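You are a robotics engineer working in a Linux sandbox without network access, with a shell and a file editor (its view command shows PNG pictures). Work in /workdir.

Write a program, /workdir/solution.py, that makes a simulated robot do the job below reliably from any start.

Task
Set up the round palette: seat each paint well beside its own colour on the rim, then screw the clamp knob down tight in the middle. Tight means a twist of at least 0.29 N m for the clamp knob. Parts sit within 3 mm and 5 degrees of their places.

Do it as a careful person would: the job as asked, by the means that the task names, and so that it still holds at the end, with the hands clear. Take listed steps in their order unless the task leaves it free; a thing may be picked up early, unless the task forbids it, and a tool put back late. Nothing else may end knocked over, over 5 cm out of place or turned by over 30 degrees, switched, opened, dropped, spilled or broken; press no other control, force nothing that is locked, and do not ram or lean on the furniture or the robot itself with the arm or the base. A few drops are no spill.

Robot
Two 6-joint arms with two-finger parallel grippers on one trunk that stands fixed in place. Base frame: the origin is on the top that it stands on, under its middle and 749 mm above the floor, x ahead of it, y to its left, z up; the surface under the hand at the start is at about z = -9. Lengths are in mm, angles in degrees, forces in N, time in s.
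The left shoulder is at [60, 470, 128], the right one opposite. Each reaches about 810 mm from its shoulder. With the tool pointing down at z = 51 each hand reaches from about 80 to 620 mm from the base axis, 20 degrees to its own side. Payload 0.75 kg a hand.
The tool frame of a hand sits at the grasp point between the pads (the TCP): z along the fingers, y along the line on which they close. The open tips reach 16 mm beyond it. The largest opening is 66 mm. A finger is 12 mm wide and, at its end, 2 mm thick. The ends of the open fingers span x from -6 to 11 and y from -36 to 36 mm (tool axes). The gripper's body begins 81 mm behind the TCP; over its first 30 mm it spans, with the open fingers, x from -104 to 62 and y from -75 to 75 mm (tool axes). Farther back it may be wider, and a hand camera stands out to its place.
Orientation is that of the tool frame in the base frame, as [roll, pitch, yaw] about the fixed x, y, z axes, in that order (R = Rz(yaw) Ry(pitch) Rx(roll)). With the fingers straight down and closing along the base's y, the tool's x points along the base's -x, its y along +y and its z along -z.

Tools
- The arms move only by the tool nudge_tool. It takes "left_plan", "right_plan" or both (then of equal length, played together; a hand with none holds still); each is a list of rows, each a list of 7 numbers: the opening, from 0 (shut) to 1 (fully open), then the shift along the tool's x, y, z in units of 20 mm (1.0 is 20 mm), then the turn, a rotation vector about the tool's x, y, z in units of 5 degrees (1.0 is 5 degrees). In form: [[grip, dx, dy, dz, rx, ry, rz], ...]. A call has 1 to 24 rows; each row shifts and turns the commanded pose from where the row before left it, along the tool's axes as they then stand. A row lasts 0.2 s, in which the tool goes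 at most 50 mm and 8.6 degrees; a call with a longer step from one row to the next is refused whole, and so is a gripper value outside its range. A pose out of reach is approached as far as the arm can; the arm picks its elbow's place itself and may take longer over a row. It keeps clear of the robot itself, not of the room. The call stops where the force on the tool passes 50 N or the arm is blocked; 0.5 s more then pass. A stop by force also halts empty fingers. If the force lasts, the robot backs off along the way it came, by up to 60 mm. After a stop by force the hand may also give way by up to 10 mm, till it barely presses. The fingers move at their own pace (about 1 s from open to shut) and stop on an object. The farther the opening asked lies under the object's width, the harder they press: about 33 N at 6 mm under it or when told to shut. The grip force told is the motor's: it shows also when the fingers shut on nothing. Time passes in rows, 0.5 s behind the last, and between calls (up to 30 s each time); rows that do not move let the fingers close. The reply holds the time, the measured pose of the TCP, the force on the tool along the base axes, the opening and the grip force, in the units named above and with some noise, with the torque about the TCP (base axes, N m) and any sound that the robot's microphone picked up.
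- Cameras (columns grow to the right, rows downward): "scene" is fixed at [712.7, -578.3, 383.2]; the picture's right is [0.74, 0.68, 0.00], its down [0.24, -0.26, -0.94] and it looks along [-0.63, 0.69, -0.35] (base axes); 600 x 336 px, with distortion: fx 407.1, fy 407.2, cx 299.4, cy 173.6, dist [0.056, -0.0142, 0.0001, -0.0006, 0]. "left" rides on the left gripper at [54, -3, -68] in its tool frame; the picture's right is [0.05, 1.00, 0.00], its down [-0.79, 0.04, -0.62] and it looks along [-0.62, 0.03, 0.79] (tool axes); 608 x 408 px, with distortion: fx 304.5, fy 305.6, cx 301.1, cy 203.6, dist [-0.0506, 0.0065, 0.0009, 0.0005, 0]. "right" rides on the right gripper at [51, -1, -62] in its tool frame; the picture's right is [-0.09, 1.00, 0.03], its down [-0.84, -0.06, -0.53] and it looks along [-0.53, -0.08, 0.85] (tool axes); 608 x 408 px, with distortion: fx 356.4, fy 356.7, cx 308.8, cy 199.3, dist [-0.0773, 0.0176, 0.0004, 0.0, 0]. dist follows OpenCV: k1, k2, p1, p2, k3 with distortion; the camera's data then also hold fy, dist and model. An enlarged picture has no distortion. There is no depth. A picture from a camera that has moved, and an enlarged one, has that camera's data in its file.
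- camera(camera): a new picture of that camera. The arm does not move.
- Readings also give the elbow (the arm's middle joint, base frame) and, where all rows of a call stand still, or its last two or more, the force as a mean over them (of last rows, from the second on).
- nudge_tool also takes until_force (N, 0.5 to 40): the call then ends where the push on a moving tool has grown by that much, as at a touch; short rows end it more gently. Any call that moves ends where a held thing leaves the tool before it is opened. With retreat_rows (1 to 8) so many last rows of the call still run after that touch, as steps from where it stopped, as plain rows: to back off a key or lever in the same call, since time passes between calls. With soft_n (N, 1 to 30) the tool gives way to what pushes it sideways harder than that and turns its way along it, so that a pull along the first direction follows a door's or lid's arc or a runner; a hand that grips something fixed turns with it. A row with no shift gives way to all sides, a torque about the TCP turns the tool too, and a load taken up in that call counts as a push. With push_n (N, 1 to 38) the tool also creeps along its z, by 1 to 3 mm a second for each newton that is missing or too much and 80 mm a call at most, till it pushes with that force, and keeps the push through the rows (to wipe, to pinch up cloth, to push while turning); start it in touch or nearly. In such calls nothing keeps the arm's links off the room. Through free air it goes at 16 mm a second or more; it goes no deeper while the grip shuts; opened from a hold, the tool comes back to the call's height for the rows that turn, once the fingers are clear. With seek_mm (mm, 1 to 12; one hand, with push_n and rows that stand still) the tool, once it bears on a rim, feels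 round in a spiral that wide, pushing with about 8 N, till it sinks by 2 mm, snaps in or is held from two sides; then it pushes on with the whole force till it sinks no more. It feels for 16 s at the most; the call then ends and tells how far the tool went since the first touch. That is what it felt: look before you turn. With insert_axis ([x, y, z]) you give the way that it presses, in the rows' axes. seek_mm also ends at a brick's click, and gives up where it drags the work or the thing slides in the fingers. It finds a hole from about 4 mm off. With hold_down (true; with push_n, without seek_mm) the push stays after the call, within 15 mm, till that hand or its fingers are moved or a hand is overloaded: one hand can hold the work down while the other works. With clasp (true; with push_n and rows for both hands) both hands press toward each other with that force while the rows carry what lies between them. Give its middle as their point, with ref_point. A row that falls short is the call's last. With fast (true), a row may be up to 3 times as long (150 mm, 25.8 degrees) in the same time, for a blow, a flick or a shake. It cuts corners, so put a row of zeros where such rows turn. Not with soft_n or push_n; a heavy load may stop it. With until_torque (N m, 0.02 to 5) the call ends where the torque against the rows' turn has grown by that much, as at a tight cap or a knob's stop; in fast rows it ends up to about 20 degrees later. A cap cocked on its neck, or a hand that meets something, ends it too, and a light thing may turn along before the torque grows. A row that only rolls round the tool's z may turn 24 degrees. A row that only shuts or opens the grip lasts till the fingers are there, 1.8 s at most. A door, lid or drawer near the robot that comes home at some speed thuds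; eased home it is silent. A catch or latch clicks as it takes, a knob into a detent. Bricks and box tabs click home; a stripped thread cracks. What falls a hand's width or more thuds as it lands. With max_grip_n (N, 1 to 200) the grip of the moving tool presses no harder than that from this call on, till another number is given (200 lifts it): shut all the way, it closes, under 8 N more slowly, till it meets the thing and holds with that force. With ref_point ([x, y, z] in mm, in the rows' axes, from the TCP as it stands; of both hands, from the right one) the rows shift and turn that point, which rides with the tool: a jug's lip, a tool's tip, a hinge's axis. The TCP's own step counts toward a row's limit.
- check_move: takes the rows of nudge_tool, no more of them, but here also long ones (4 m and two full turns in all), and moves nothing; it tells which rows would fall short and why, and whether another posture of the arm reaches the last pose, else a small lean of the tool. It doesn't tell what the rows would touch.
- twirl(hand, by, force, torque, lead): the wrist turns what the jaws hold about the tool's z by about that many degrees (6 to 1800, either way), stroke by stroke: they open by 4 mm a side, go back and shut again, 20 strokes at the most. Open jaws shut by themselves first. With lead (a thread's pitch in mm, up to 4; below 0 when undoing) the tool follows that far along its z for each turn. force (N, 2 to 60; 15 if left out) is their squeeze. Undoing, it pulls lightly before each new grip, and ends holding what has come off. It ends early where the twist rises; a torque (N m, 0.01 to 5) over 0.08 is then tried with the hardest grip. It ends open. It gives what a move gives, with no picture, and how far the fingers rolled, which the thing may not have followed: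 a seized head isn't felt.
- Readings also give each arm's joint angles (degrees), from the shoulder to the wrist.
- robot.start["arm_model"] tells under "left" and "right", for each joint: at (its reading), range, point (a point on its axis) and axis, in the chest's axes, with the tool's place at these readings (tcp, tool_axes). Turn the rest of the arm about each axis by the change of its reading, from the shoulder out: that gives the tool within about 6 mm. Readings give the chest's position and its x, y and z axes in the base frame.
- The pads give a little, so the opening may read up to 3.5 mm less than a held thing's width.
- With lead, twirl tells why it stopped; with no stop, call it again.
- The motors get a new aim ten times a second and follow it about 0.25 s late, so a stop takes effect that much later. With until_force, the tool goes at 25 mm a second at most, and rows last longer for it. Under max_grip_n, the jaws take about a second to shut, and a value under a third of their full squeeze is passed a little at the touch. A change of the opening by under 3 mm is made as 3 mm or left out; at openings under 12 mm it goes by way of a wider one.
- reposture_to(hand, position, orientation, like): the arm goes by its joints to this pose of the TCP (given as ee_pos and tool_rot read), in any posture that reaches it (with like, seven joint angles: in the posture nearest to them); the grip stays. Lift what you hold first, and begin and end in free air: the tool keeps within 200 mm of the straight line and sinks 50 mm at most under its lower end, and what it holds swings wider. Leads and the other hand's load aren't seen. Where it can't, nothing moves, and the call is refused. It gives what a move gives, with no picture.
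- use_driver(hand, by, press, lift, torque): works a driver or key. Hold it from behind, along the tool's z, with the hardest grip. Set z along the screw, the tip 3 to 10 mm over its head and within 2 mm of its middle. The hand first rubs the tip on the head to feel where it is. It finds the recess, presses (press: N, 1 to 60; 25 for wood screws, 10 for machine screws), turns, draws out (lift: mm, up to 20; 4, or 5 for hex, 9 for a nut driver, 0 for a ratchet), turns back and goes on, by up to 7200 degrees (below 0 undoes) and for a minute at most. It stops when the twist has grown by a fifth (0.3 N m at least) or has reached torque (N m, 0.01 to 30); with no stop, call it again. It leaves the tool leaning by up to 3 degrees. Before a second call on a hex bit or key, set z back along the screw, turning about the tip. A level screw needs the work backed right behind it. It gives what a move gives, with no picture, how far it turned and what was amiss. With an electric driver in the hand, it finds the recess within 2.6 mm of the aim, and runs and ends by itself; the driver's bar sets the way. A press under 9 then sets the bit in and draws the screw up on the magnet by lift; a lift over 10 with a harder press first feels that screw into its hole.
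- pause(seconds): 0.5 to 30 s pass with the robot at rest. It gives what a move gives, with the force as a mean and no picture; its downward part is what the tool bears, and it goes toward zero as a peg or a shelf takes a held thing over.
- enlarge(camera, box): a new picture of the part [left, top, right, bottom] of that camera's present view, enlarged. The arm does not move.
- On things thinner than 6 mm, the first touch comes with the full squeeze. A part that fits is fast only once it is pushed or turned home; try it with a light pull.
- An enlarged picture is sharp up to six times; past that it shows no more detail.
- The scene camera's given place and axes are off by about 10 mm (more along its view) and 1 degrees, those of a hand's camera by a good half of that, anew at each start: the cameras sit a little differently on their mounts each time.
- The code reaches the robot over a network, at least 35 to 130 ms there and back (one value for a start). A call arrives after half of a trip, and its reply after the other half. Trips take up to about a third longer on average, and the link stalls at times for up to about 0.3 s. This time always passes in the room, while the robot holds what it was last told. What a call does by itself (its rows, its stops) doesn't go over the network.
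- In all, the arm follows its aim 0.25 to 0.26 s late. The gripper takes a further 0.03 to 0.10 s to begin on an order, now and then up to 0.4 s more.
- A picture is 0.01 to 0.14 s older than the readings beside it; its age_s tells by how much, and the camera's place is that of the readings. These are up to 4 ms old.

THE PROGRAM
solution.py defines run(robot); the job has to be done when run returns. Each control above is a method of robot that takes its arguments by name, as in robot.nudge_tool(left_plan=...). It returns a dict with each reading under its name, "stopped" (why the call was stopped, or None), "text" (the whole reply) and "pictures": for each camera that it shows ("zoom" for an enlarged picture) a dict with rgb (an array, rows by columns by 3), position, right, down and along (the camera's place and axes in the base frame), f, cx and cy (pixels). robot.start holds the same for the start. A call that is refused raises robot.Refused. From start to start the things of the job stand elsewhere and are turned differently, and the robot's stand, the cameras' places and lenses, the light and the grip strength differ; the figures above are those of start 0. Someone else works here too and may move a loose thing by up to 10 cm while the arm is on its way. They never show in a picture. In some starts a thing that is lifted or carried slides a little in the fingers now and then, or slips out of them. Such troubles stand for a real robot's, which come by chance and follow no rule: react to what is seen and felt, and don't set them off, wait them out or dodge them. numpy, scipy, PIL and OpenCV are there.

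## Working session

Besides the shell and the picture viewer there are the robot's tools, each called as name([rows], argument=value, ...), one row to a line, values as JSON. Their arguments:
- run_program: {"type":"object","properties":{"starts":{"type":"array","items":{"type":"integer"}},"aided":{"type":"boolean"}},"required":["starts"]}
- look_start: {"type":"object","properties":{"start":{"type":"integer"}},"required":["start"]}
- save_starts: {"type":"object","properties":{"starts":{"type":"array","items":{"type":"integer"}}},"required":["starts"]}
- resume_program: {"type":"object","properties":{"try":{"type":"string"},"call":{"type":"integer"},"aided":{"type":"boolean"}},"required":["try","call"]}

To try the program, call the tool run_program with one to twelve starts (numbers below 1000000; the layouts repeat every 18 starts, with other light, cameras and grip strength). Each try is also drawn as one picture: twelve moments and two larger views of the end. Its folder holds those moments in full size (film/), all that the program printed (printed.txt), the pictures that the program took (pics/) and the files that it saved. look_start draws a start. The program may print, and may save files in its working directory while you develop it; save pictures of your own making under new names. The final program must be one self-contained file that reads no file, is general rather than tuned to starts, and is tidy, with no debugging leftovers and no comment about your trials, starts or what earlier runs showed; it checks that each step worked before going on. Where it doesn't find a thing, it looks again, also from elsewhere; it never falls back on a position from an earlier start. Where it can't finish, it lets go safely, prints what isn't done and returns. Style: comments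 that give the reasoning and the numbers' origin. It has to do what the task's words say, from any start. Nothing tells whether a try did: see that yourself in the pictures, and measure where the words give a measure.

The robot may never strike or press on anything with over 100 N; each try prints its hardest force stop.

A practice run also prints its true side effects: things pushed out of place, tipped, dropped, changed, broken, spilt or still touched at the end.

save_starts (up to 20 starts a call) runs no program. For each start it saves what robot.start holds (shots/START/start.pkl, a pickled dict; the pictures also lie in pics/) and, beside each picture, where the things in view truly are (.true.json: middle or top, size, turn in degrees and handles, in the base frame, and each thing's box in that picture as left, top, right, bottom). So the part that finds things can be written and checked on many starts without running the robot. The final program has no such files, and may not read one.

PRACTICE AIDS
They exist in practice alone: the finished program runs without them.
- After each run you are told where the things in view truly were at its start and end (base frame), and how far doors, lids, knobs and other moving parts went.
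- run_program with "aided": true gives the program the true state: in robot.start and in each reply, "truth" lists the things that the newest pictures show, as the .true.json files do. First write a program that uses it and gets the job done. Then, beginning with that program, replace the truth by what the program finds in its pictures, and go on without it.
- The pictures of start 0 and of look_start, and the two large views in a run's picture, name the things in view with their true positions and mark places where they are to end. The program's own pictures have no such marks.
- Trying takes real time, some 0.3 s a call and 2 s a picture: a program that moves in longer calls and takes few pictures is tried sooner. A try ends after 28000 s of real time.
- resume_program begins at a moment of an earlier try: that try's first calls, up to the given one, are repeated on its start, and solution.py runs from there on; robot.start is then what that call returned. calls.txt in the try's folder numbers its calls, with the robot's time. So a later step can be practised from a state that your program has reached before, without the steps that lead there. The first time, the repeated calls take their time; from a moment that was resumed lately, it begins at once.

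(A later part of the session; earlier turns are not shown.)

```bash
cd /workdir && wc -l src/* && cat src/a_head.py src/b_arm.py
```

```text
   86 src/a_head.py
  214 src/b_arm.py
  214 src/c_view.py
  102 src/d_shapes.py
   23 src/dev.py
  134 src/e_find.py
   60 src/exp_data.py
   22 src/exp_joint.py
   20 src/exp_step.py
  125 src/f_hand.py
  107 src/g_things.py
  195 src/h_scene.py
  460 src/i_job.py
 1762 total
"""Set up the round palette: seat the six paint wells, then screw the clamp knob tight."""
import collections
import contextlib
import copy
import functools
import itertools

import cv2
import numpy as np
from scipy.optimize import least_squares, linear_sum_assignment
from scipy.signal import fftconvolve
from scipy.spatial.transform import Rotation

SIDES = ("left", "right")


class Trouble(Exception):
    """A step did not work; the message says what was seen or felt."""


# ------------------------------------------------------------------------------------------
# Poses: 4 x 4 matrices, lengths in mm, angles in degrees
# ------------------------------------------------------------------------------------------

def pose(position=(0, 0, 0), turn=(0, 0, 0)):
    """The pose with this position and this rotation vector."""
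    out = np.eye(4)
    out[:3, :3] = cv2.Rodrigues(np.radians(np.asarray(turn, float)))[0]
    out[:3, 3] = position
    return out


def shift(x=0.0, y=0.0, z=0.0):
    return pose((x, y, z))


def turn(x=0.0, y=0.0, z=0.0):
    return pose(turn=(x, y, z))


def inverse(frame):
    return np.linalg.inv(frame)


def turn_of(frame):
    return Rotation.from_matrix(frame[:3, :3]).as_rotvec(degrees=True)


def parts_of(frame):
    return np.r_[frame[:3, 3], turn_of(frame)]


def yaw_of(frame):
    return np.degrees(np.arctan2(frame[1, 0], frame[0, 0]))


def tilt_of(frame):
    return np.degrees(np.arccos(np.clip(frame[2, 2], -1, 1)))


def apply(frame, points):
    return np.asarray(points, float) @ frame[:3, :3].T + frame[:3, 3]


def wrap(angle):
    return (angle + 180) % 360 - 180


def length(vector):
    return np.linalg.norm(vector, axis=-1)


def distance(frame, other):
    """How far apart two poses are, seen from above."""
    return length(frame[:2, 3] - other[:2, 3])


def polar(radius, angles, z=0.0):
    """Points at this radius and height, at these angles round the z axis."""
    a = np.radians(angles)
    return np.stack(np.broadcast_arrays(radius * np.cos(a), radius * np.sin(a), z), -1)


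def level(frame):
    """The same place and yaw, without the tilt."""
    return pose(frame[:3, 3], (0, 0, yaw_of(frame)))
# ------------------------------------------------------------------------------------------
# The arms
# ------------------------------------------------------------------------------------------

JOINTS = [0, 1, 3, 4, 5, 6]     # the third of the seven readings is a dummy
FULL_GAP = 66.0
# Friction lets each joint trail its command by about this many degrees, either way
# (half the motion that the joint readings lose when a joint reverses).
DEAD_BAND = np.array([0.27, 0.6, 0.42, 0.12, 0.12, 0.32])
# Boxes in the tool's frame: the gripper's body, and the fingers with what they carry.
GRIPPER = np.array([[-104, -75, -111], [62, 75, -81]])
FINGERS = np.array([[-35, -35, -81], [35, 35, 20]])
# The mast that stands at the origin and leans back, as a row of balls: x, y, z and radius.
MAST = np.array([[0, 0, 10, 48], [0, 0, 65, 32], [-5, 0, 105, 20], [-20, 0, 150, 28], [-40, 0, 220, 45]])
# Walls may stand just past the table's far edge and just outside the arms' feet (|x|, |y|).
WORK_SPACE = np.array([655.0, 580.0])


class Chain:
    """Kinematics of one arm: a waist, two links in a plane, and a roll-pitch-roll wrist."""

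    def __init__(self, model, chest):
        self.points = np.array(model["point"])[JOINTS] + chest
        self.axes = np.array(model["axis"])[JOINTS]
        self.limits = np.array(model["range"])[JOINTS]
        self.tool = pose(np.array(model["tcp"]) + chest, turn_of(np.array(model["tool_axes"]).T))
        # Restate the model at zero readings, where the arm points straight up.
        links = self.links(-np.array(model["at"])[JOINTS])
        self.points = np.array([apply(f, p) for f, p in zip(links, self.points)])
        self.axes = np.round([f[:3, :3] @ a for f, a in zip(links, self.axes)])
        self.tool = links[-1] @ self.tool
        self.signs = self.axes.sum(1)
        self.shoulder = self.points[1]
        self.upper = self.points[2] - self.points[1]
        self.fore = self.points[4] - self.points[2]
        self.wrist = apply(inverse(self.tool), self.points[4])

    def links(self, angles):
        frames, frame = [], np.eye(4)
        for point, axis, angle in zip(self.points, self.axes, angles):
            joint = pose(turn=axis * angle)
            joint[:3, 3] = point - joint[:3, :3] @ point
            frame = frame @ joint
            frames.append(frame)
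        return frames

    def forward(self, angles):
        return self.links(angles)[-1] @ self.tool

    def spare(self, tool):
        """How many mm the arm could still stretch at this pose of the tool."""
        return length(self.upper) + length(self.fore) - length(apply(tool, self.wrist) - self.shoulder)

    def solve(self, tool):
        """The joint angles for this pose, elbow up; a pose too far off gives a straight arm."""
        to_wrist = apply(tool, self.wrist) - self.shoulder
        a, b, c = length(self.upper), length(self.fore), length(to_wrist)
        bend = np.arccos(np.clip((c * c - a * a - b * b) / (2 * a * b), -1, 1))
        slope = (np.arctan2(length(to_wrist[:2]), to_wrist[2])
                 - np.arctan2(b * np.sin(bend), a + b * np.cos(bend)))
        upper_rest, fore_rest = (np.arctan2(v[0], v[2]) for v in (self.upper, self.fore))
        waist, shoulder, elbow = np.degrees(
            [np.arctan2(to_wrist[1], to_wrist[0]), slope - upper_rest, bend + upper_rest - fore_rest])
        rest = turn(y=-shoulder - elbow) @ turn(z=-waist) @ tool @ inverse(self.tool)
        wrist = Rotation.from_matrix(rest[:3, :3]).as_euler("ZYZ", degrees=True)
        return np.r_[waist, shoulder, elbow, wrist] * self.signs


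def pointing_down(position, heading, lean=0.0):
    """A tool pose with its camera on the side away from the heading, leaning about its y."""
    return pose(position) @ turn(z=heading) @ turn(y=180 + lean)


def mast_clearance(tool):
    balls = apply(inverse(tool), MAST[:, :3])
    return min(np.min(length(balls - np.clip(balls, *box)) - MAST[:, 3]) for box in (GRIPPER, FINGERS))


def gripper_corners(tool):
    return apply(tool, list(itertools.product(*GRIPPER.T)))


def blend(start, end, part):
    """The pose this part of the straight way from start to end."""
    out = start @ pose(turn=part * turn_of(inverse(start) @ end))
    out[:3, 3] += part * (end[:3, 3] - start[:3, 3])
    return out


class Arm:
    """One arm. Its poses and angles are the readings, corrected by the joints' zero errors."""

    def __init__(self, robot, side):
        self.robot, self.side = robot, side
        self.outward = 1 if side == "left" else -1
        self.chain = Chain(robot.start["arm_model"][side], np.array(robot.start["chest position"]))
        self.offsets = np.zeros(6)      # true angle less reading, found by the camera
        self.slack = np.zeros(6)        # how far each joint's command leads its reading
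        self.opening = FULL_GAP
        self.read(robot.start)

    @property
    def angles(self):
        return self.readings + self.offsets

    @property
    def tool(self):
        return self.chain.forward(self.angles)

    def read(self, reply):
        rotation = Rotation.from_euler("xyz", reply[self.side + "_tool_rot"], degrees=True)
        self.readings = self.chain.solve(pose(reply[self.side + "_ee_pos"], rotation.as_rotvec(degrees=True)))
        self.gap = reply[self.side + "_finger_gap"]
        self.force = np.array(reply[self.side + "_ft_force"])
        self.twist = reply[self.side + "_wrist_torque"][2]
        self.reply = reply

    def bearing(self, point):
        offset = point - self.chain.shoulder
        return np.degrees(np.arctan2(offset[1], offset[0]))

    def station(self, radius, inward, z, twist=0.0, lean=0.0):
        """A pose this far from the shoulder, swung this many degrees from ahead to the middle."""
        bearing = -self.outward * inward
        return pointing_down(self.chain.shoulder * [1, 1, 0] + polar(radius, bearing, z),
                             bearing - self.outward * twist, lean)

    def reaches(self, tool, margin=1.0):
        """Whether the pose is in reach and inside the work space, with a margin for corrections."""
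        angles = self.chain.solve(tool)
        elbow = apply(self.chain.links(angles)[1], self.chain.shoulder + self.chain.upper * [0, 0, 1])
        body = np.r_[gripper_corners(tool), [elbow]]
        room = np.minimum(angles - self.offsets - self.chain.limits[:, 0],
                          self.chain.limits[:, 1] - angles + self.offsets)
        return bool(self.chain.spare(tool) > 2 + 8 * margin and angles[4] > 15 and room.min() > 1 + 4 * margin
                    and np.all(np.abs(body[:, :2]) < WORK_SPACE - 8 * margin) and mast_clearance(tool) > 5 * margin)

    def strain(self, tool):
        """How awkward a pose is. A nearly straight arm holds its height badly."""
        return (max(0, 40 - self.chain.spare(tool)) + max(0, 30 - mast_clearance(tool))
                + abs(self.chain.solve(tool)[5]) / 40)

    def plan(self, start, aims):
        """The rows that lead from one set of joint angles through the others."""
        poses = [self.chain.forward(angles - self.offsets) for angles in [start] + aims]
        steps = [inverse(a) @ b for a, b in zip(poses, poses[1:])]
        return {self.side + "_plan": [[self.opening / FULL_GAP, *(s[:3, 3] / 20).tolist(), *(turn_of(s) / 5).tolist()]
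                                      for s in steps]}

    def allows(self, poses):
        """Whether the robot finds this way in reach and clear of itself."""
        some = poses[::-(1 + len(poses) // 24)][::-1]
        reply = self.robot.check_move(**self.plan(self.angles + self.slack, [self.chain.solve(p) for p in some]))
        return "every row is in reach" in reply["text"]

    def follow(self, poses, touch=False, **options):
        """Go through the poses, leading each joint by its dead band. Tells why it stopped.

        Rows count from the measured pose, which makes up for the arm's sag. Where the move may end
        in a touch, what it falls short is a push instead, and the next move takes that back.
        """
        for first in range(0, len(poses), 24):
            before, slack, last, aims = self.angles, self.slack, self.angles, []
            for target in poses[first:first + 24]:
                angles = self.chain.solve(target)
                moves = np.abs(angles - last) > 0.04        # less is noise of the readings
                slack = np.where(moves, np.sign(angles - last) * DEAD_BAND, slack)
                last = np.where(moves, angles, last)
                aims.append(last + slack)
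            self.read(self.robot.nudge_tool(**self.plan(before + self.slack, aims), **options))
            MOVES.append((self.side, before, self.slack, slack, last, self.angles, len(aims), self.force, self.opening))  #D
            self.slack = aims[-1] - self.angles
            if not touch:       # a joint that has just moved sits at the end of its dead band
                self.slack = np.where(np.abs(self.angles - before) > 0.12, slack, self.slack.clip(-DEAD_BAND, DEAD_BAND))
            if self.reply["stopped"]:
                self.slack = np.zeros(6)
                return self.reply["stopped"]
        return None

    def straight(self, start, end, step=30.0):
        count = int(np.ceil(max(length(end[:3, 3] - start[:3, 3]) / step,
                                length(turn_of(inverse(start) @ end)) / 5.5, 1)))
        return [blend(start, end, (k + 1) / count) for k in range(count)]

    def swing(self, start, end, step=30.0):
        """Poses on an arc round the waist; the wrist rolls the way that its range allows."""
        def describe(tool):
            offset = tool[:3, 3] - self.chain.shoulder
            bearing = np.degrees(np.arctan2(offset[1], offset[0]))
            axis = turn(z=-bearing)[:3, :3] @ tool[:3, 2]
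            lean = np.cross([0, 0, -1], axis)
            lean *= np.degrees(np.arccos(min(1.0, -axis[2]))) / (length(lean) + 1e-9)
            roll = yaw_of(pose(turn=-lean) @ turn(z=-bearing) @ tool @ turn(y=180))
            joint = -self.chain.signs[5] * self.chain.solve(tool)[5]
            return np.r_[length(offset[:2]), bearing, offset[2], lean, joint + wrap(roll - joint)]

        def build(v):
            return (pose(self.chain.shoulder + polar(*v[:3])) @ turn(z=v[1]) @ pose(turn=v[3:6])
                    @ turn(z=v[6]) @ turn(y=180))

        a, b = describe(start), describe(end)
        fine = [build(a + (b - a) * part) for part in np.linspace(0, 1, 9)]
        steps = [inverse(p) @ q for p, q in zip(fine, fine[1:])]
        count = int(np.ceil(8 * max(max(length(s[:3, 3]) / step, length(turn_of(s)) / 6.5) for s in steps)))
        return [build(a + (b - a) * (k + 1) / count) for k in range(count)]

    def grip(self, opening):
        self.opening = opening
        self.step(1)

    def step(self, rows, roll=0.0, **options):
        """Plain rows that keep the command, and so any push, but for a roll about the tool's z."""
        row = [self.opening / FULL_GAP, 0, 0, 0, 0, 0, roll / 5]
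        self.read(self.robot.nudge_tool(**{self.side + "_plan": [row] * rows}, **options))
```

```bash
cd /workdir && cat src/c_view.py src/d_shapes.py src/e_find.py
```

```text
# ------------------------------------------------------------------------------------------
# Pictures, and fitting a shape's edges to them
# ------------------------------------------------------------------------------------------

# Layers of a picture: greatest channel, least channel, their difference, and saturation.
BRIGHT, WHITE, VIVID, PURE = range(4)


class Edges:
    """Sample points on a shape's edges, in its own frame.

    The layer falls off in the direction `across`. With a width, the point lies in the middle of
    a strip that wide, and the layer falls off on both sides.
    """

    FIELDS = ("points", "along", "across", "layer", "width")

    def __init__(self, points, along, across, layer, width=0.0):
        self.points = np.asarray(points, float)
        self.along = np.broadcast_to(along, self.points.shape)
        self.across = np.broadcast_to(across, self.points.shape)
        self.layer = np.broadcast_to(layer, len(self.points))
        self.width = np.broadcast_to(width, len(self.points))

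    def __add__(self, other):
        return Edges(*(np.concatenate([getattr(self, f), getattr(other, f)]) for f in self.FIELDS))

    def __getitem__(self, which):
        return Edges(*(getattr(self, f)[which] for f in self.FIELDS))

    def moved(self, frame):
        rotation = frame[:3, :3].T
        return Edges(apply(frame, self.points), self.along @ rotation, self.across @ rotation, self.layer, self.width)

    def beside(self, distance, layer, sign=1, z=0.0):
        """Plain edges that run this far across from these."""
        return Edges(self.points + distance * self.across + [0, 0, z], self.along, sign * self.across, layer)

    @staticmethod
    def circle(radius, z, angles, layer, outward=1):
        return Edges(polar(radius, angles, z), polar(1, angles + 90), polar(outward, angles), layer)

    @staticmethod
    def line(start, end, count, layer, width=0.0, across=None):
        start, end = np.asarray(start, float), np.asarray(end, float)
        along = (end - start) / length(end - start)
        points = start + np.outer((np.arange(count) + 0.5) / count, end - start)
        return Edges(points, along, np.cross(along, [0, 0, 1]) if across is None else across, layer, width)


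class View:
    """A hand camera's picture, with the camera's pose and a mask of what is not hidden."""

    def __init__(self, picture, frame):
        self.frame = frame
        self.index = picture.get("index", -1)  #D
        self.focal = np.array([picture["f"], picture.get("fy", picture["f"])])
        self.middle = np.array([picture["cx"], picture["cy"]])
        self.distortion = picture.get("dist", np.zeros(5))
        self.rgb = cv2.GaussianBlur(picture["rgb"].astype(np.float32), (0, 0), 0.7)
        most, least = self.rgb.max(2), self.rgb.min(2)
        # Dividing by the surroundings makes a contrast the same in light and shade; the offsets
        # keep the grain in dark parts from counting.
        light, pale = (cv2.GaussianBlur(layer, (0, 0), 14) for layer in (most, least))
        self.layers = np.dstack([most / (light + 20), least / (pale + 40), (most - least) / (light + 20),
                                 (most - least) / (most + 12)])
        self.clear = np.ones(most.shape, np.uint8)

    def project(self, points):
        p = apply(inverse(self.frame), points)
        xy = p[..., :2] / np.maximum(p[..., 2:], 1.0)
        x, y = xy[..., 0], xy[..., 1]
        k1, k2, p1, p2, k3 = self.distortion
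        r2 = np.minimum(x * x + y * y, 2.5)     # the lens model holds within the picture only
        radial = 1 + r2 * (k1 + r2 * (k2 + r2 * k3))
        bent = np.stack([x * radial + 2 * p1 * x * y + p2 * (r2 + 2 * x * x),
                         y * radial + 2 * p2 * x * y + p1 * (r2 + 2 * y * y)], -1)
        return np.clip(bent * self.focal + self.middle, -5000, 5000)

    def sample(self, image, points):
        """The image's values where an array of points (rows x columns x 3) shows; 0 outside."""
        return cv2.remap(image, self.project(points).astype(np.float32), None, cv2.INTER_LINEAR)

    def without(self, *bodies, margin=3):
        """A copy of this view in which whatever lies behind these convex bodies counts as hidden."""
        other = copy.copy(self)
        other.clear = self.clear.copy()
        for corners in bodies:
            hull = cv2.convexHull(np.round(self.project(corners)).astype(np.int32))
            cv2.fillConvexPoly(other.clear, hull, 0)
            cv2.polylines(other.clear, [hull], True, 0, 2 * margin)
        return other

    def relative_to(self, frame):
        other = copy.copy(self)
        other.frame = inverse(frame) @ self.frame
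        return other

    def shows(self, points):
        return self.sample(self.clear, points[None])[0] > 0

    def eye(self, frame):
        return apply(inverse(frame), self.frame[:3, 3])

    def pixel_size(self, point):
        return length(np.asarray(point) - self.frame[:3, 3]) / self.focal[0]

    def contrast(self, edges, frame, offsets, blur):
        """Each edge's contrast at these offsets across it, and whether that spot can be seen."""
        half = edges.width[:, None] / 2
        rows = np.arange(len(half))

        def spots(more):
            return apply(frame, edges.points[:, None] + edges.across[:, None] * (offsets + more)[..., None])

        def value(more):
            return self.sample(self.layers, spots(more))[rows, :, edges.layer]

        inner = np.where(half > 0, np.maximum(half - blur, 0), -blur)
        fall, rise = value(inner) - value(half + blur), value(-inner) - value(-half - blur)
        strip = np.sqrt(np.maximum(fall, 0) * np.maximum(rise, 0))
        clear = self.clear.astype(np.float32)
        seen = np.minimum(self.sample(clear, spots(half + blur)), self.sample(clear, spots(-half - blur))) > 0.99
        return np.where(half > 0, strip, fall) * seen, seen

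    def match(self, edges, frame, reach):
        """Seek each edge within reach (mm). Gives those found, their pixels, and how many showed."""
        pixel = self.pixel_size(apply(frame, edges.points.mean(0)))
        reach = max(reach, 2.5 * pixel)
        steps = int(min(reach / (0.5 * pixel), 24))
        offsets = np.linspace(-reach, reach, 2 * steps + 1)
        contrast, seen = self.contrast(edges, frame, offsets, max(1.2 * pixel, reach / steps))
        inside = contrast[:, 1:-1]
        peaks = (inside >= contrast[:, :-2]) & (inside > contrast[:, 2:]) & seen[:, :-2] & seen[:, 2:]
        best = 1 + np.argmax(peaks * inside * (1 - 0.6 * (offsets[1:-1] / reach) ** 2), axis=1)
        rows = np.arange(len(best))
        before, top, after = (contrast[rows, best + k] for k in (-1, 0, 1))
        found = peaks[rows, best - 1] & (top > 0.045) & seen[:, steps]      # grain stays under 0.045
        exact = offsets[best] + reach / steps * (after - before) / np.maximum(4 * top - 2 * before - 2 * after, 1e-6)
        pixels = self.project(apply(frame, edges.points + edges.across * exact[:, None]))
        return edges[found], pixels[found], int(seen[:, steps].sum())

    def misses(self, edges, frame, pixels):
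        """How many pixels the edges lie beside where they were found."""
        at = self.project(apply(frame, edges.points))
        along = self.project(apply(frame, edges.points + edges.along)) - at
        off = pixels - at
        return (along[:, 0] * off[:, 1] - along[:, 1] * off[:, 0]) / (length(along) + 1e-9)

    def fit(self, edges, guess, spread, reaches=(6, 4, 2.5, 1.5, 1.2), begin=None):
        """The pose near the guess at which the edges lie on the picture's.

        `spread` is how far off the guess may be: shifts and turns along its own x, y and z.
        """
        spread = np.asarray(spread, float)
        change = np.zeros(6) if begin is None else parts_of(inverse(guess) @ begin) / spread

        def placed(v):
            return guess @ pose((v * spread)[:3], (v * spread)[3:])

        for reach in reaches:
            found, pixels, shown = self.match(edges, placed(change), reach)
            if len(pixels) < 8:
                return Fit(guess, 0.0, shown / len(edges.points))
            pixel = self.pixel_size(apply(placed(change), found.points.mean(0)))
            for tolerance in np.maximum(np.array([0.5, 0.25, 0.2]) * reach / pixel, 0.7):
                miss = self.misses(found, placed(change), pixels)
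                slope = np.stack([self.misses(found, placed(change + 0.01 * e), pixels) - miss
                                  for e in np.eye(6)], 1) / 0.01
                weighted = slope.T / (1 + (miss / tolerance) ** 2)
                change -= np.linalg.solve(weighted @ slope + np.eye(6), weighted @ miss + change)
        close = np.abs(self.misses(found, placed(change), pixels)) < max(1.0, 0.6 / pixel)
        return Fit(placed(change), close.sum() / max(shown, 1), shown / len(edges.points))

    def search(self, edges, around, half, yaws, count=1, step=1.5):
        """The best few level poses of a flat shape within half (mm) of a point, by trying all."""
        rim = int(length(edges.points[:, :2]).max() / step) + 2
        inner = int(half / step)
        grid = plan_grid(around, inner + rim, step)
        plan = cv2.GaussianBlur(self.sample(self.layers, grid)[..., edges.layer[0]], (0, 0), 0.6)
        clear = cv2.erode(self.sample(self.clear, grid), np.ones((7, 7), np.uint8))
        size = 2 * inner + 1

        @functools.cache
        def strength(direction):
            down, right = polar(2.0, direction)[:2]
            fall, rise = (plan - cv2.warpAffine(plan, np.array([[1, 0, k * right], [0, 1, k * down]]), None)
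                          for k in (-1, 1))
            # The cap makes a whole faint outline count for more than a few strong edges.
            edge = np.clip(np.minimum(fall, rise) if edges.width[0] else fall - rise, 0, 0.2) / 0.2
            return cv2.GaussianBlur(cv2.dilate(edge * clear, np.ones((3, 3), np.uint8)), (0, 0), 0.8)

        scores = np.zeros((len(yaws), size, size), np.float32)
        for score, yaw in zip(scores, yaws):
            corners = np.round(apply(turn(z=yaw), edges.points)[:, :2] / step).astype(int) + rim
            directions = np.degrees(np.arctan2(edges.across[:, 1], edges.across[:, 0])) + yaw
            for (i, j), direction in zip(corners, np.round(directions / 20) % 18 * 20):
                score += strength(direction)[i:i + size, j:j + size]
        best, found = scores.max(0) / len(edges.points), []
        while len(found) < count and best.max() > 0.25:
            i, j = np.unravel_index(best.argmax(), best.shape)
            found.append(pose(grid[i + rim, j + rim], (0, 0, yaws[scores[:, i, j].argmax()])))
            cv2.circle(best, (int(j), int(i)), int(6 / step), 0, -1)
        return found


def plan_grid(around, half, step):
    """A level grid of points, half steps to each side; rows run along x, columns along y."""
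    ticks = np.arange(-half, half + 1) * step
    return np.stack(np.meshgrid(ticks, ticks, [0.0], indexing="ij"), -1)[:, :, 0] + around


# support: the part of the edges in sight that were found; shown: the part that was in sight
Fit = collections.namedtuple("Fit", "frame support shown")
# ------------------------------------------------------------------------------------------
# Shapes. The numbers are proportions measured in close pictures, for a palette 190 mm across;
# the kit's real size is measured anew and multiplies them all.
# ------------------------------------------------------------------------------------------

# A finger's outline from the hand camera, in the tool's frame with the jaws shut: down its near
# outer ridge, along the end of its tip, and up its far inner ridge.
FINGER = np.array([[13.4, 13.9, -11.8], [8.5, 0, 16.2], [-1.9, -0.1, 16.2], [-13.5, 3.1, -15.8]])
FINGERTIP = np.array([3.3, 0.0, 16.2])      # the middle of the tip's end


def finger_edges(gap):
    edges = []
    for side in (-1, 1):
        ridge, near, far, back = (FINGER + [0, gap / 2, 0]) * [1, side, 1]
        edges += [Edges.line(ridge, near, 24, BRIGHT, across=[-1, 0, 0])[:-1],
                  Edges.line(near, far, 10, BRIGHT, across=[0, side, 0])[1:],
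                  Edges.line(far, back, 24, BRIGHT, across=[0, side, 0])]
    return sum(edges[1:], edges[0])


def finger_bodies(gap):
    """Convex pieces that together cover the fingers as the hand camera sees them."""
    blade = np.r_[FINGER, [[15.5, 21, -26], [-22, 5, -40], [-22, 5, -55], [15, 25, -55]]]
    root = np.array([[14.5, 15, -22], [14.5, 29, -22], [19, 30, -35], [19, 30, -55], [-10, 15, -55]])
    return [(body + [0, gap / 2, 0]) * [1, side, 1] for side in (-1, 1) for body in (blade, root)]


class Kit:
    """The shapes of the palette, a well and the knob, at a given size.

    The palette's frame is at its middle, level with the rim, with a pocket along x. A well's is in
    the middle of its top, x towards the curved wall. The knob's is in the middle of its underside.
    """

    def __init__(self, size=1.0):
        s = self.size = size
        self.radius, self.rim_height, self.pocket_depth = 95 * s, 24.7 * s, 8.7 * s
        self.stud_top = 23.4 * s
        self.well_height, self.wall, self.paint_depth = 22.2 * s, 3.2 * s, 9 * s
        self.seat_radius = 43.6 * s
        self.flange_radius, self.flange_height = 25.3 * s, 7 * s
        self.head_radius, self.knob_height = 14.6 * s, 22.4 * s

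        # The printed ring is bright against the grey dish, and vivid against its white margin.
        angles = np.arange(2.0, 360, 4)
        painted = angles[np.abs((angles + 30) % 60 - 30) < 23]
        self.ring = (Edges.circle(70.7 * s, 0, angles, BRIGHT, -1) + Edges.circle(93.25 * s, 0, angles[::2], BRIGHT)
                     + Edges.circle(71.65 * s, 0, painted, VIVID, -1) + Edges.circle(92.6 * s, 0, painted, VIVID))
        ribs = [Edges.line(polar(22 * s, a, -1.2 * s), polar(66 * s, a, -1.2 * s), 10, BRIGHT, 2 * s)
                for a in range(30, 360, 60)]
        gaps = [Edges.line(polar(73 * s, a + k * 4.7), polar(91 * s, a + k * 4.7), 3, VIVID, across=polar(k, a - 90))
                for a in range(30, 360, 60) for k in (-1, 1)]
        self.palette = sum(ribs + gaps, self.ring + Edges.circle(11.6 * s, 9 * s, angles[::5], BRIGHT))

        # The middle line of a well's wall, whose top is whiter than anything beside it.
        half = np.array([[-23.27, -7.73, 0], [15.93, -30.23, 0], [21.54, -15.5, 0]])
        self.corners = np.r_[half, [[23.27, 0, 0]], half[::-1] * [1, -1, 1]] * s
        strips = []
        for a, b in zip(self.corners, np.roll(self.corners, -1, 0)):
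            inset = 2 * (b - a) / length(b - a)
            strips.append(Edges.line(a + inset, b - inset, int(length(b - a) / s / 2.5) - 1, WHITE, self.wall))
        self.well_strip = sum(strips[1:], strips[0])
        self.well_top = self.well_strip.beside(-self.wall / 2, WHITE, -1) + self.well_strip.beside(self.wall / 2, WHITE)
        self.well_body = np.r_[self.corners * 1.08, self.corners * 1.08 - [0, 0, self.well_height]]

    def seat(self, pocket):
        """A seated well's pose in the palette's frame."""
        return turn(z=60 * pocket) @ shift(self.seat_radius, 0, self.well_height - self.pocket_depth)

    def shows_in_well(self, points, eye, margin):
        """Which of these points inside a well its walls do not hide from the eye."""
        at_top = points + (eye - points) * points[:, 2:] / (points[:, 2:] - eye[2])
        beyond = np.einsum("pkd,kd->pk", at_top[:, None] - self.well_strip.points, self.well_strip.across)
        return np.all(beyond < -self.wall / 2 - margin, axis=1)

    def paint(self, eye):
        """The paint's outline from this point of the well's frame: the near walls cut it off."""
        strip = self.well_strip
        behind = np.sum((strip.points - eye) * strip.across, 1) - self.wall / 2
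        # On a wall that is seen almost edge on, the paint's level merges with the wall's top.
        level_line = strip[behind > 0.15 * eye[2]].beside(-self.wall / 2, PURE, z=-self.paint_depth)
        return (strip[behind < 0].beside(-self.wall / 2 - 0.15, PURE)
                + level_line[self.shows_in_well(level_line.points, eye, 0)])

    def well(self, eye):
        return self.paint(eye) + self.well_top

    def knob(self, eye):
        """The knob's dark outline as seen from this point of its own frame."""
        angles = np.arange(0.0, 360, 5)
        low, middle, high = 3 * self.size, 5 * self.size, self.knob_height
        near = polar(1, angles) @ eye > self.flange_radius      # there the flange's lower edge shows
        flange = Edges.circle(self.flange_radius, np.where(near, low, middle), angles, BRIGHT, -1)
        head = Edges.circle(self.head_radius, high, angles, BRIGHT, -1)

        def radius_at(points, z):       # how far from the axis the line of sight passes at height z
            return length((eye + (points - eye) * ((z - eye[2]) / (points[:, 2] - eye[2]))[:, None])[:, :2])

        return (flange[np.minimum(radius_at(flange.points, high), radius_at(flange.points, high / 2))
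                       > self.head_radius + 1]
                + head[radius_at(head.points, middle) > self.flange_radius + 1])
# ------------------------------------------------------------------------------------------
# Finding the things in a picture
# ------------------------------------------------------------------------------------------

# The paints in the order of the colour wheel, with their hues in degrees.
PAINTS = ("scarlet", "gamboge", "lemon yellow", "phthalo blue", "ultramarine", "permanent rose")
HUES = np.array([6, 41, 56, 213, 239, 346])


def chroma(rgb):
    """Colour as a complex number: its angle is the hue and its size the saturation."""
    return rgb @ np.exp(2j * np.pi * np.arange(3) / 3) / (rgb.max(-1) + 1e-6)


def tint(colours, whites):
    """The chroma of these pixels, judged against white ones beside them; 0 if too few show."""
    if len(colours) < 5 or len(whites) < 3:
        return 0j
    return chroma(np.median(colours, 0) / (np.median(whites, 0) + 1))


def hue_errors(colour):
    """How many degrees this chroma's hue lies from each of the paints'."""
    return np.abs(wrap(np.degrees(np.angle(colour)) - HUES))


def wheel_error(colours):
    """How badly six chromas match the six paints in order; pale ones count less."""
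    return sum(abs(colour) * hue_errors(colour)[paint] for paint, colour in enumerate(colours))


def colours_at(view, points):
    points = points.reshape(1, -1, 3)
    return view.sample(view.rgb, points)[view.sample(view.clear, points) > 0] if points.size else []


def rim_tints(view, kit, palette):
    """The chroma of the rim beside each of the six pockets."""
    def patch(angles):
        return colours_at(view, apply(palette, polar(np.array([[77], [82], [87]]) * kit.size, angles)))

    whites = patch(np.arange(30, 360, 60))
    return np.array([tint(patch(60 * k + np.arange(-18, 19, 4)), whites) for k in range(6)])


def well_tint(view, kit, well):
    """The chroma of a well's paint."""
    points = plan_grid([0, 0, -kit.paint_depth], 10, 3).reshape(-1, 3)
    shown = kit.shows_in_well(points, view.eye(well), 2) & kit.shows_in_well(points, np.array([0, 0, 1e6]), 2)
    return tint(colours_at(view, apply(well, points[shown])), colours_at(view, apply(well, kit.well_strip.points)))


def find_palette(view, kit, around, half):
    """The palette within half (mm) of a point, with any one of its pockets along x, or None."""
    step = 3.0
    rim = int(kit.radius / step)
    grid = plan_grid(around, int(half / step) + rim, step)
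    colour = chroma(view.sample(view.rgb, grid) + 20) * view.sample(view.clear, grid)
    # The rim is a colour wheel: nothing else has a hue that goes once round along a ring.
    place = plan_grid(0, rim, step) @ [1, 1j, 0]
    ring = np.exp(1j * np.angle(place)) * (np.abs(np.abs(place) - 82 * kit.size) < 12)
    score = np.maximum(*(np.abs(fftconvolve(colour, kernel, "same")) for kernel in (ring, ring.conj())))
    guess = pose(grid[np.unravel_index(score.argmax(), score.shape)])
    guess = view.fit(kit.ring, guess, (15, 15, 20, 3, 3, 0.1), (18, 12, 8, 5, 3)).frame
    # The white gaps between the colours lie beside the ribs.
    circle = apply(guess, polar(np.array([[78], [82], [86]]) * kit.size, np.arange(360)))
    vivid = np.where(view.sample(view.clear, circle), view.sample(view.layers, circle)[..., VIVID], np.nan).mean(0)
    dip = np.minimum(np.roll(vivid, 8), np.roll(vivid, -8)) - (np.roll(vivid, 2) + np.roll(vivid, -2)) / 2
    gap = np.nan_to_num(dip).reshape(6, 60).sum(0).argmax()
    found = view.fit(kit.palette, guess @ turn(z=gap - 30), (10, 10, 20, 3, 3, 3), (4, 2.5, 1.5, 1.2))
    paints = {hue_errors(c).argmin() for c in rim_tints(view, kit, found.frame) if abs(c) > 0.3}
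    return found if found.support > 0.45 and len(paints) >= 3 else None


def fit_well(view, kit, guess, spread, pivot=np.eye(4)):
    """First the paint alone, which cannot slip to a wrong edge; then the walls as well.

    The spread counts along the axes of the pivot, a pose in the well's frame. The paint tells a
    tilt poorly, and other colours may lie near it, so the first pass gets more freedom only as needed.
    """
    back, fits = inverse(pivot), []
    for reaches, freedom in (((2.5, 1.8), (1, 1, 0.05, 0.05, 0.05, 1)), ((7, 4, 2.5), (1, 1, 1, 0.05, 0.05, 1)),
                             ((7, 4, 2.5), 1)):
        rough = view.fit(kit.paint(view.eye(guess)).moved(back), guess @ pivot,
                         np.multiply(spread, freedom), reaches).frame
        fine = view.fit(kit.well(view.eye(rough @ back)).moved(back), guess @ pivot, spread, (1.8, 1.3, 1.0), rough)
        fits.append(fine._replace(frame=fine.frame @ back))
        if fine.support > 0.93:
            break
    return max(fits, key=lambda found: found.support)


def find_wells(view, kit, around, half):
    """The upright wells within half (mm) of a point, each as a fit and the chroma of its paint."""
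    def paint_in(well):
        colour = well_tint(view, kit, well)
        return colour if abs(colour) > 0.3 and hue_errors(colour).min() < 16 else None

    wells = []
    for guess in view.search(kit.well_strip[::2], around, half, np.arange(0, 360, 8), 1 + int(half / 20)):
        if paint_in(guess):
            found = fit_well(view, kit, guess, (8, 8, 6, 3, 3, 6))
            if found.support > 0.62 and found.shown > 0.55 and paint_in(found.frame):
                wells.append((found, paint_in(found.frame)))
    return distinct(wells)


def distinct(wells):
    """Of several sightings of one well, the best, with their chromas summed. Wells are over 32 mm apart."""
    kept = []
    for found, _ in sorted(wells, key=lambda well: -well[0].support * well[0].shown):
        if all(distance(found.frame, other.frame) > 32 for other, _ in kept):
            kept.append((found, sum(colour for same, colour in wells if distance(same.frame, found.frame) <= 32)))
    return kept


def fit_knob(view, kit, guess, spread, pivot=np.eye(4)):
    found = view.fit(kit.knob(view.eye(guess)).moved(inverse(pivot)), guess @ pivot, spread)
    return found._replace(frame=found.frame @ inverse(pivot))


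def find_knobs(view, kit, around, half):
    """What may be the knob within half (mm) of a point, the best first: dark discs with no colour."""
    disc = Edges.circle(kit.flange_radius, 0, np.arange(0, 360, 10), BRIGHT, -1)
    fits = []
    for guess in view.search(disc, around, half, [0], 1 + int(half / 20)):
        found = fit_knob(view, kit, guess, (6, 6, 4, 0.7, 0.7, 0.1))
        inside, outside = (colours_at(view, apply(found.frame, polar(kit.flange_radius * np.c_[radii], range(0, 360, 15))))
                           for radii in ([0.2, 0.5, 0.8], [1.3, 1.6]))
        if found.support > 0.55 and found.shown > 0.6 and len(inside) and len(outside):
            darkness = np.percentile(inside.max(1), 80) / np.median(outside.max(1))
            if darkness < 1 and np.median(np.abs(chroma(inside + 20))) < 0.25:
                fits.append(found)
    return sorted(fits, key=lambda found: -found.support * found.shown)
```

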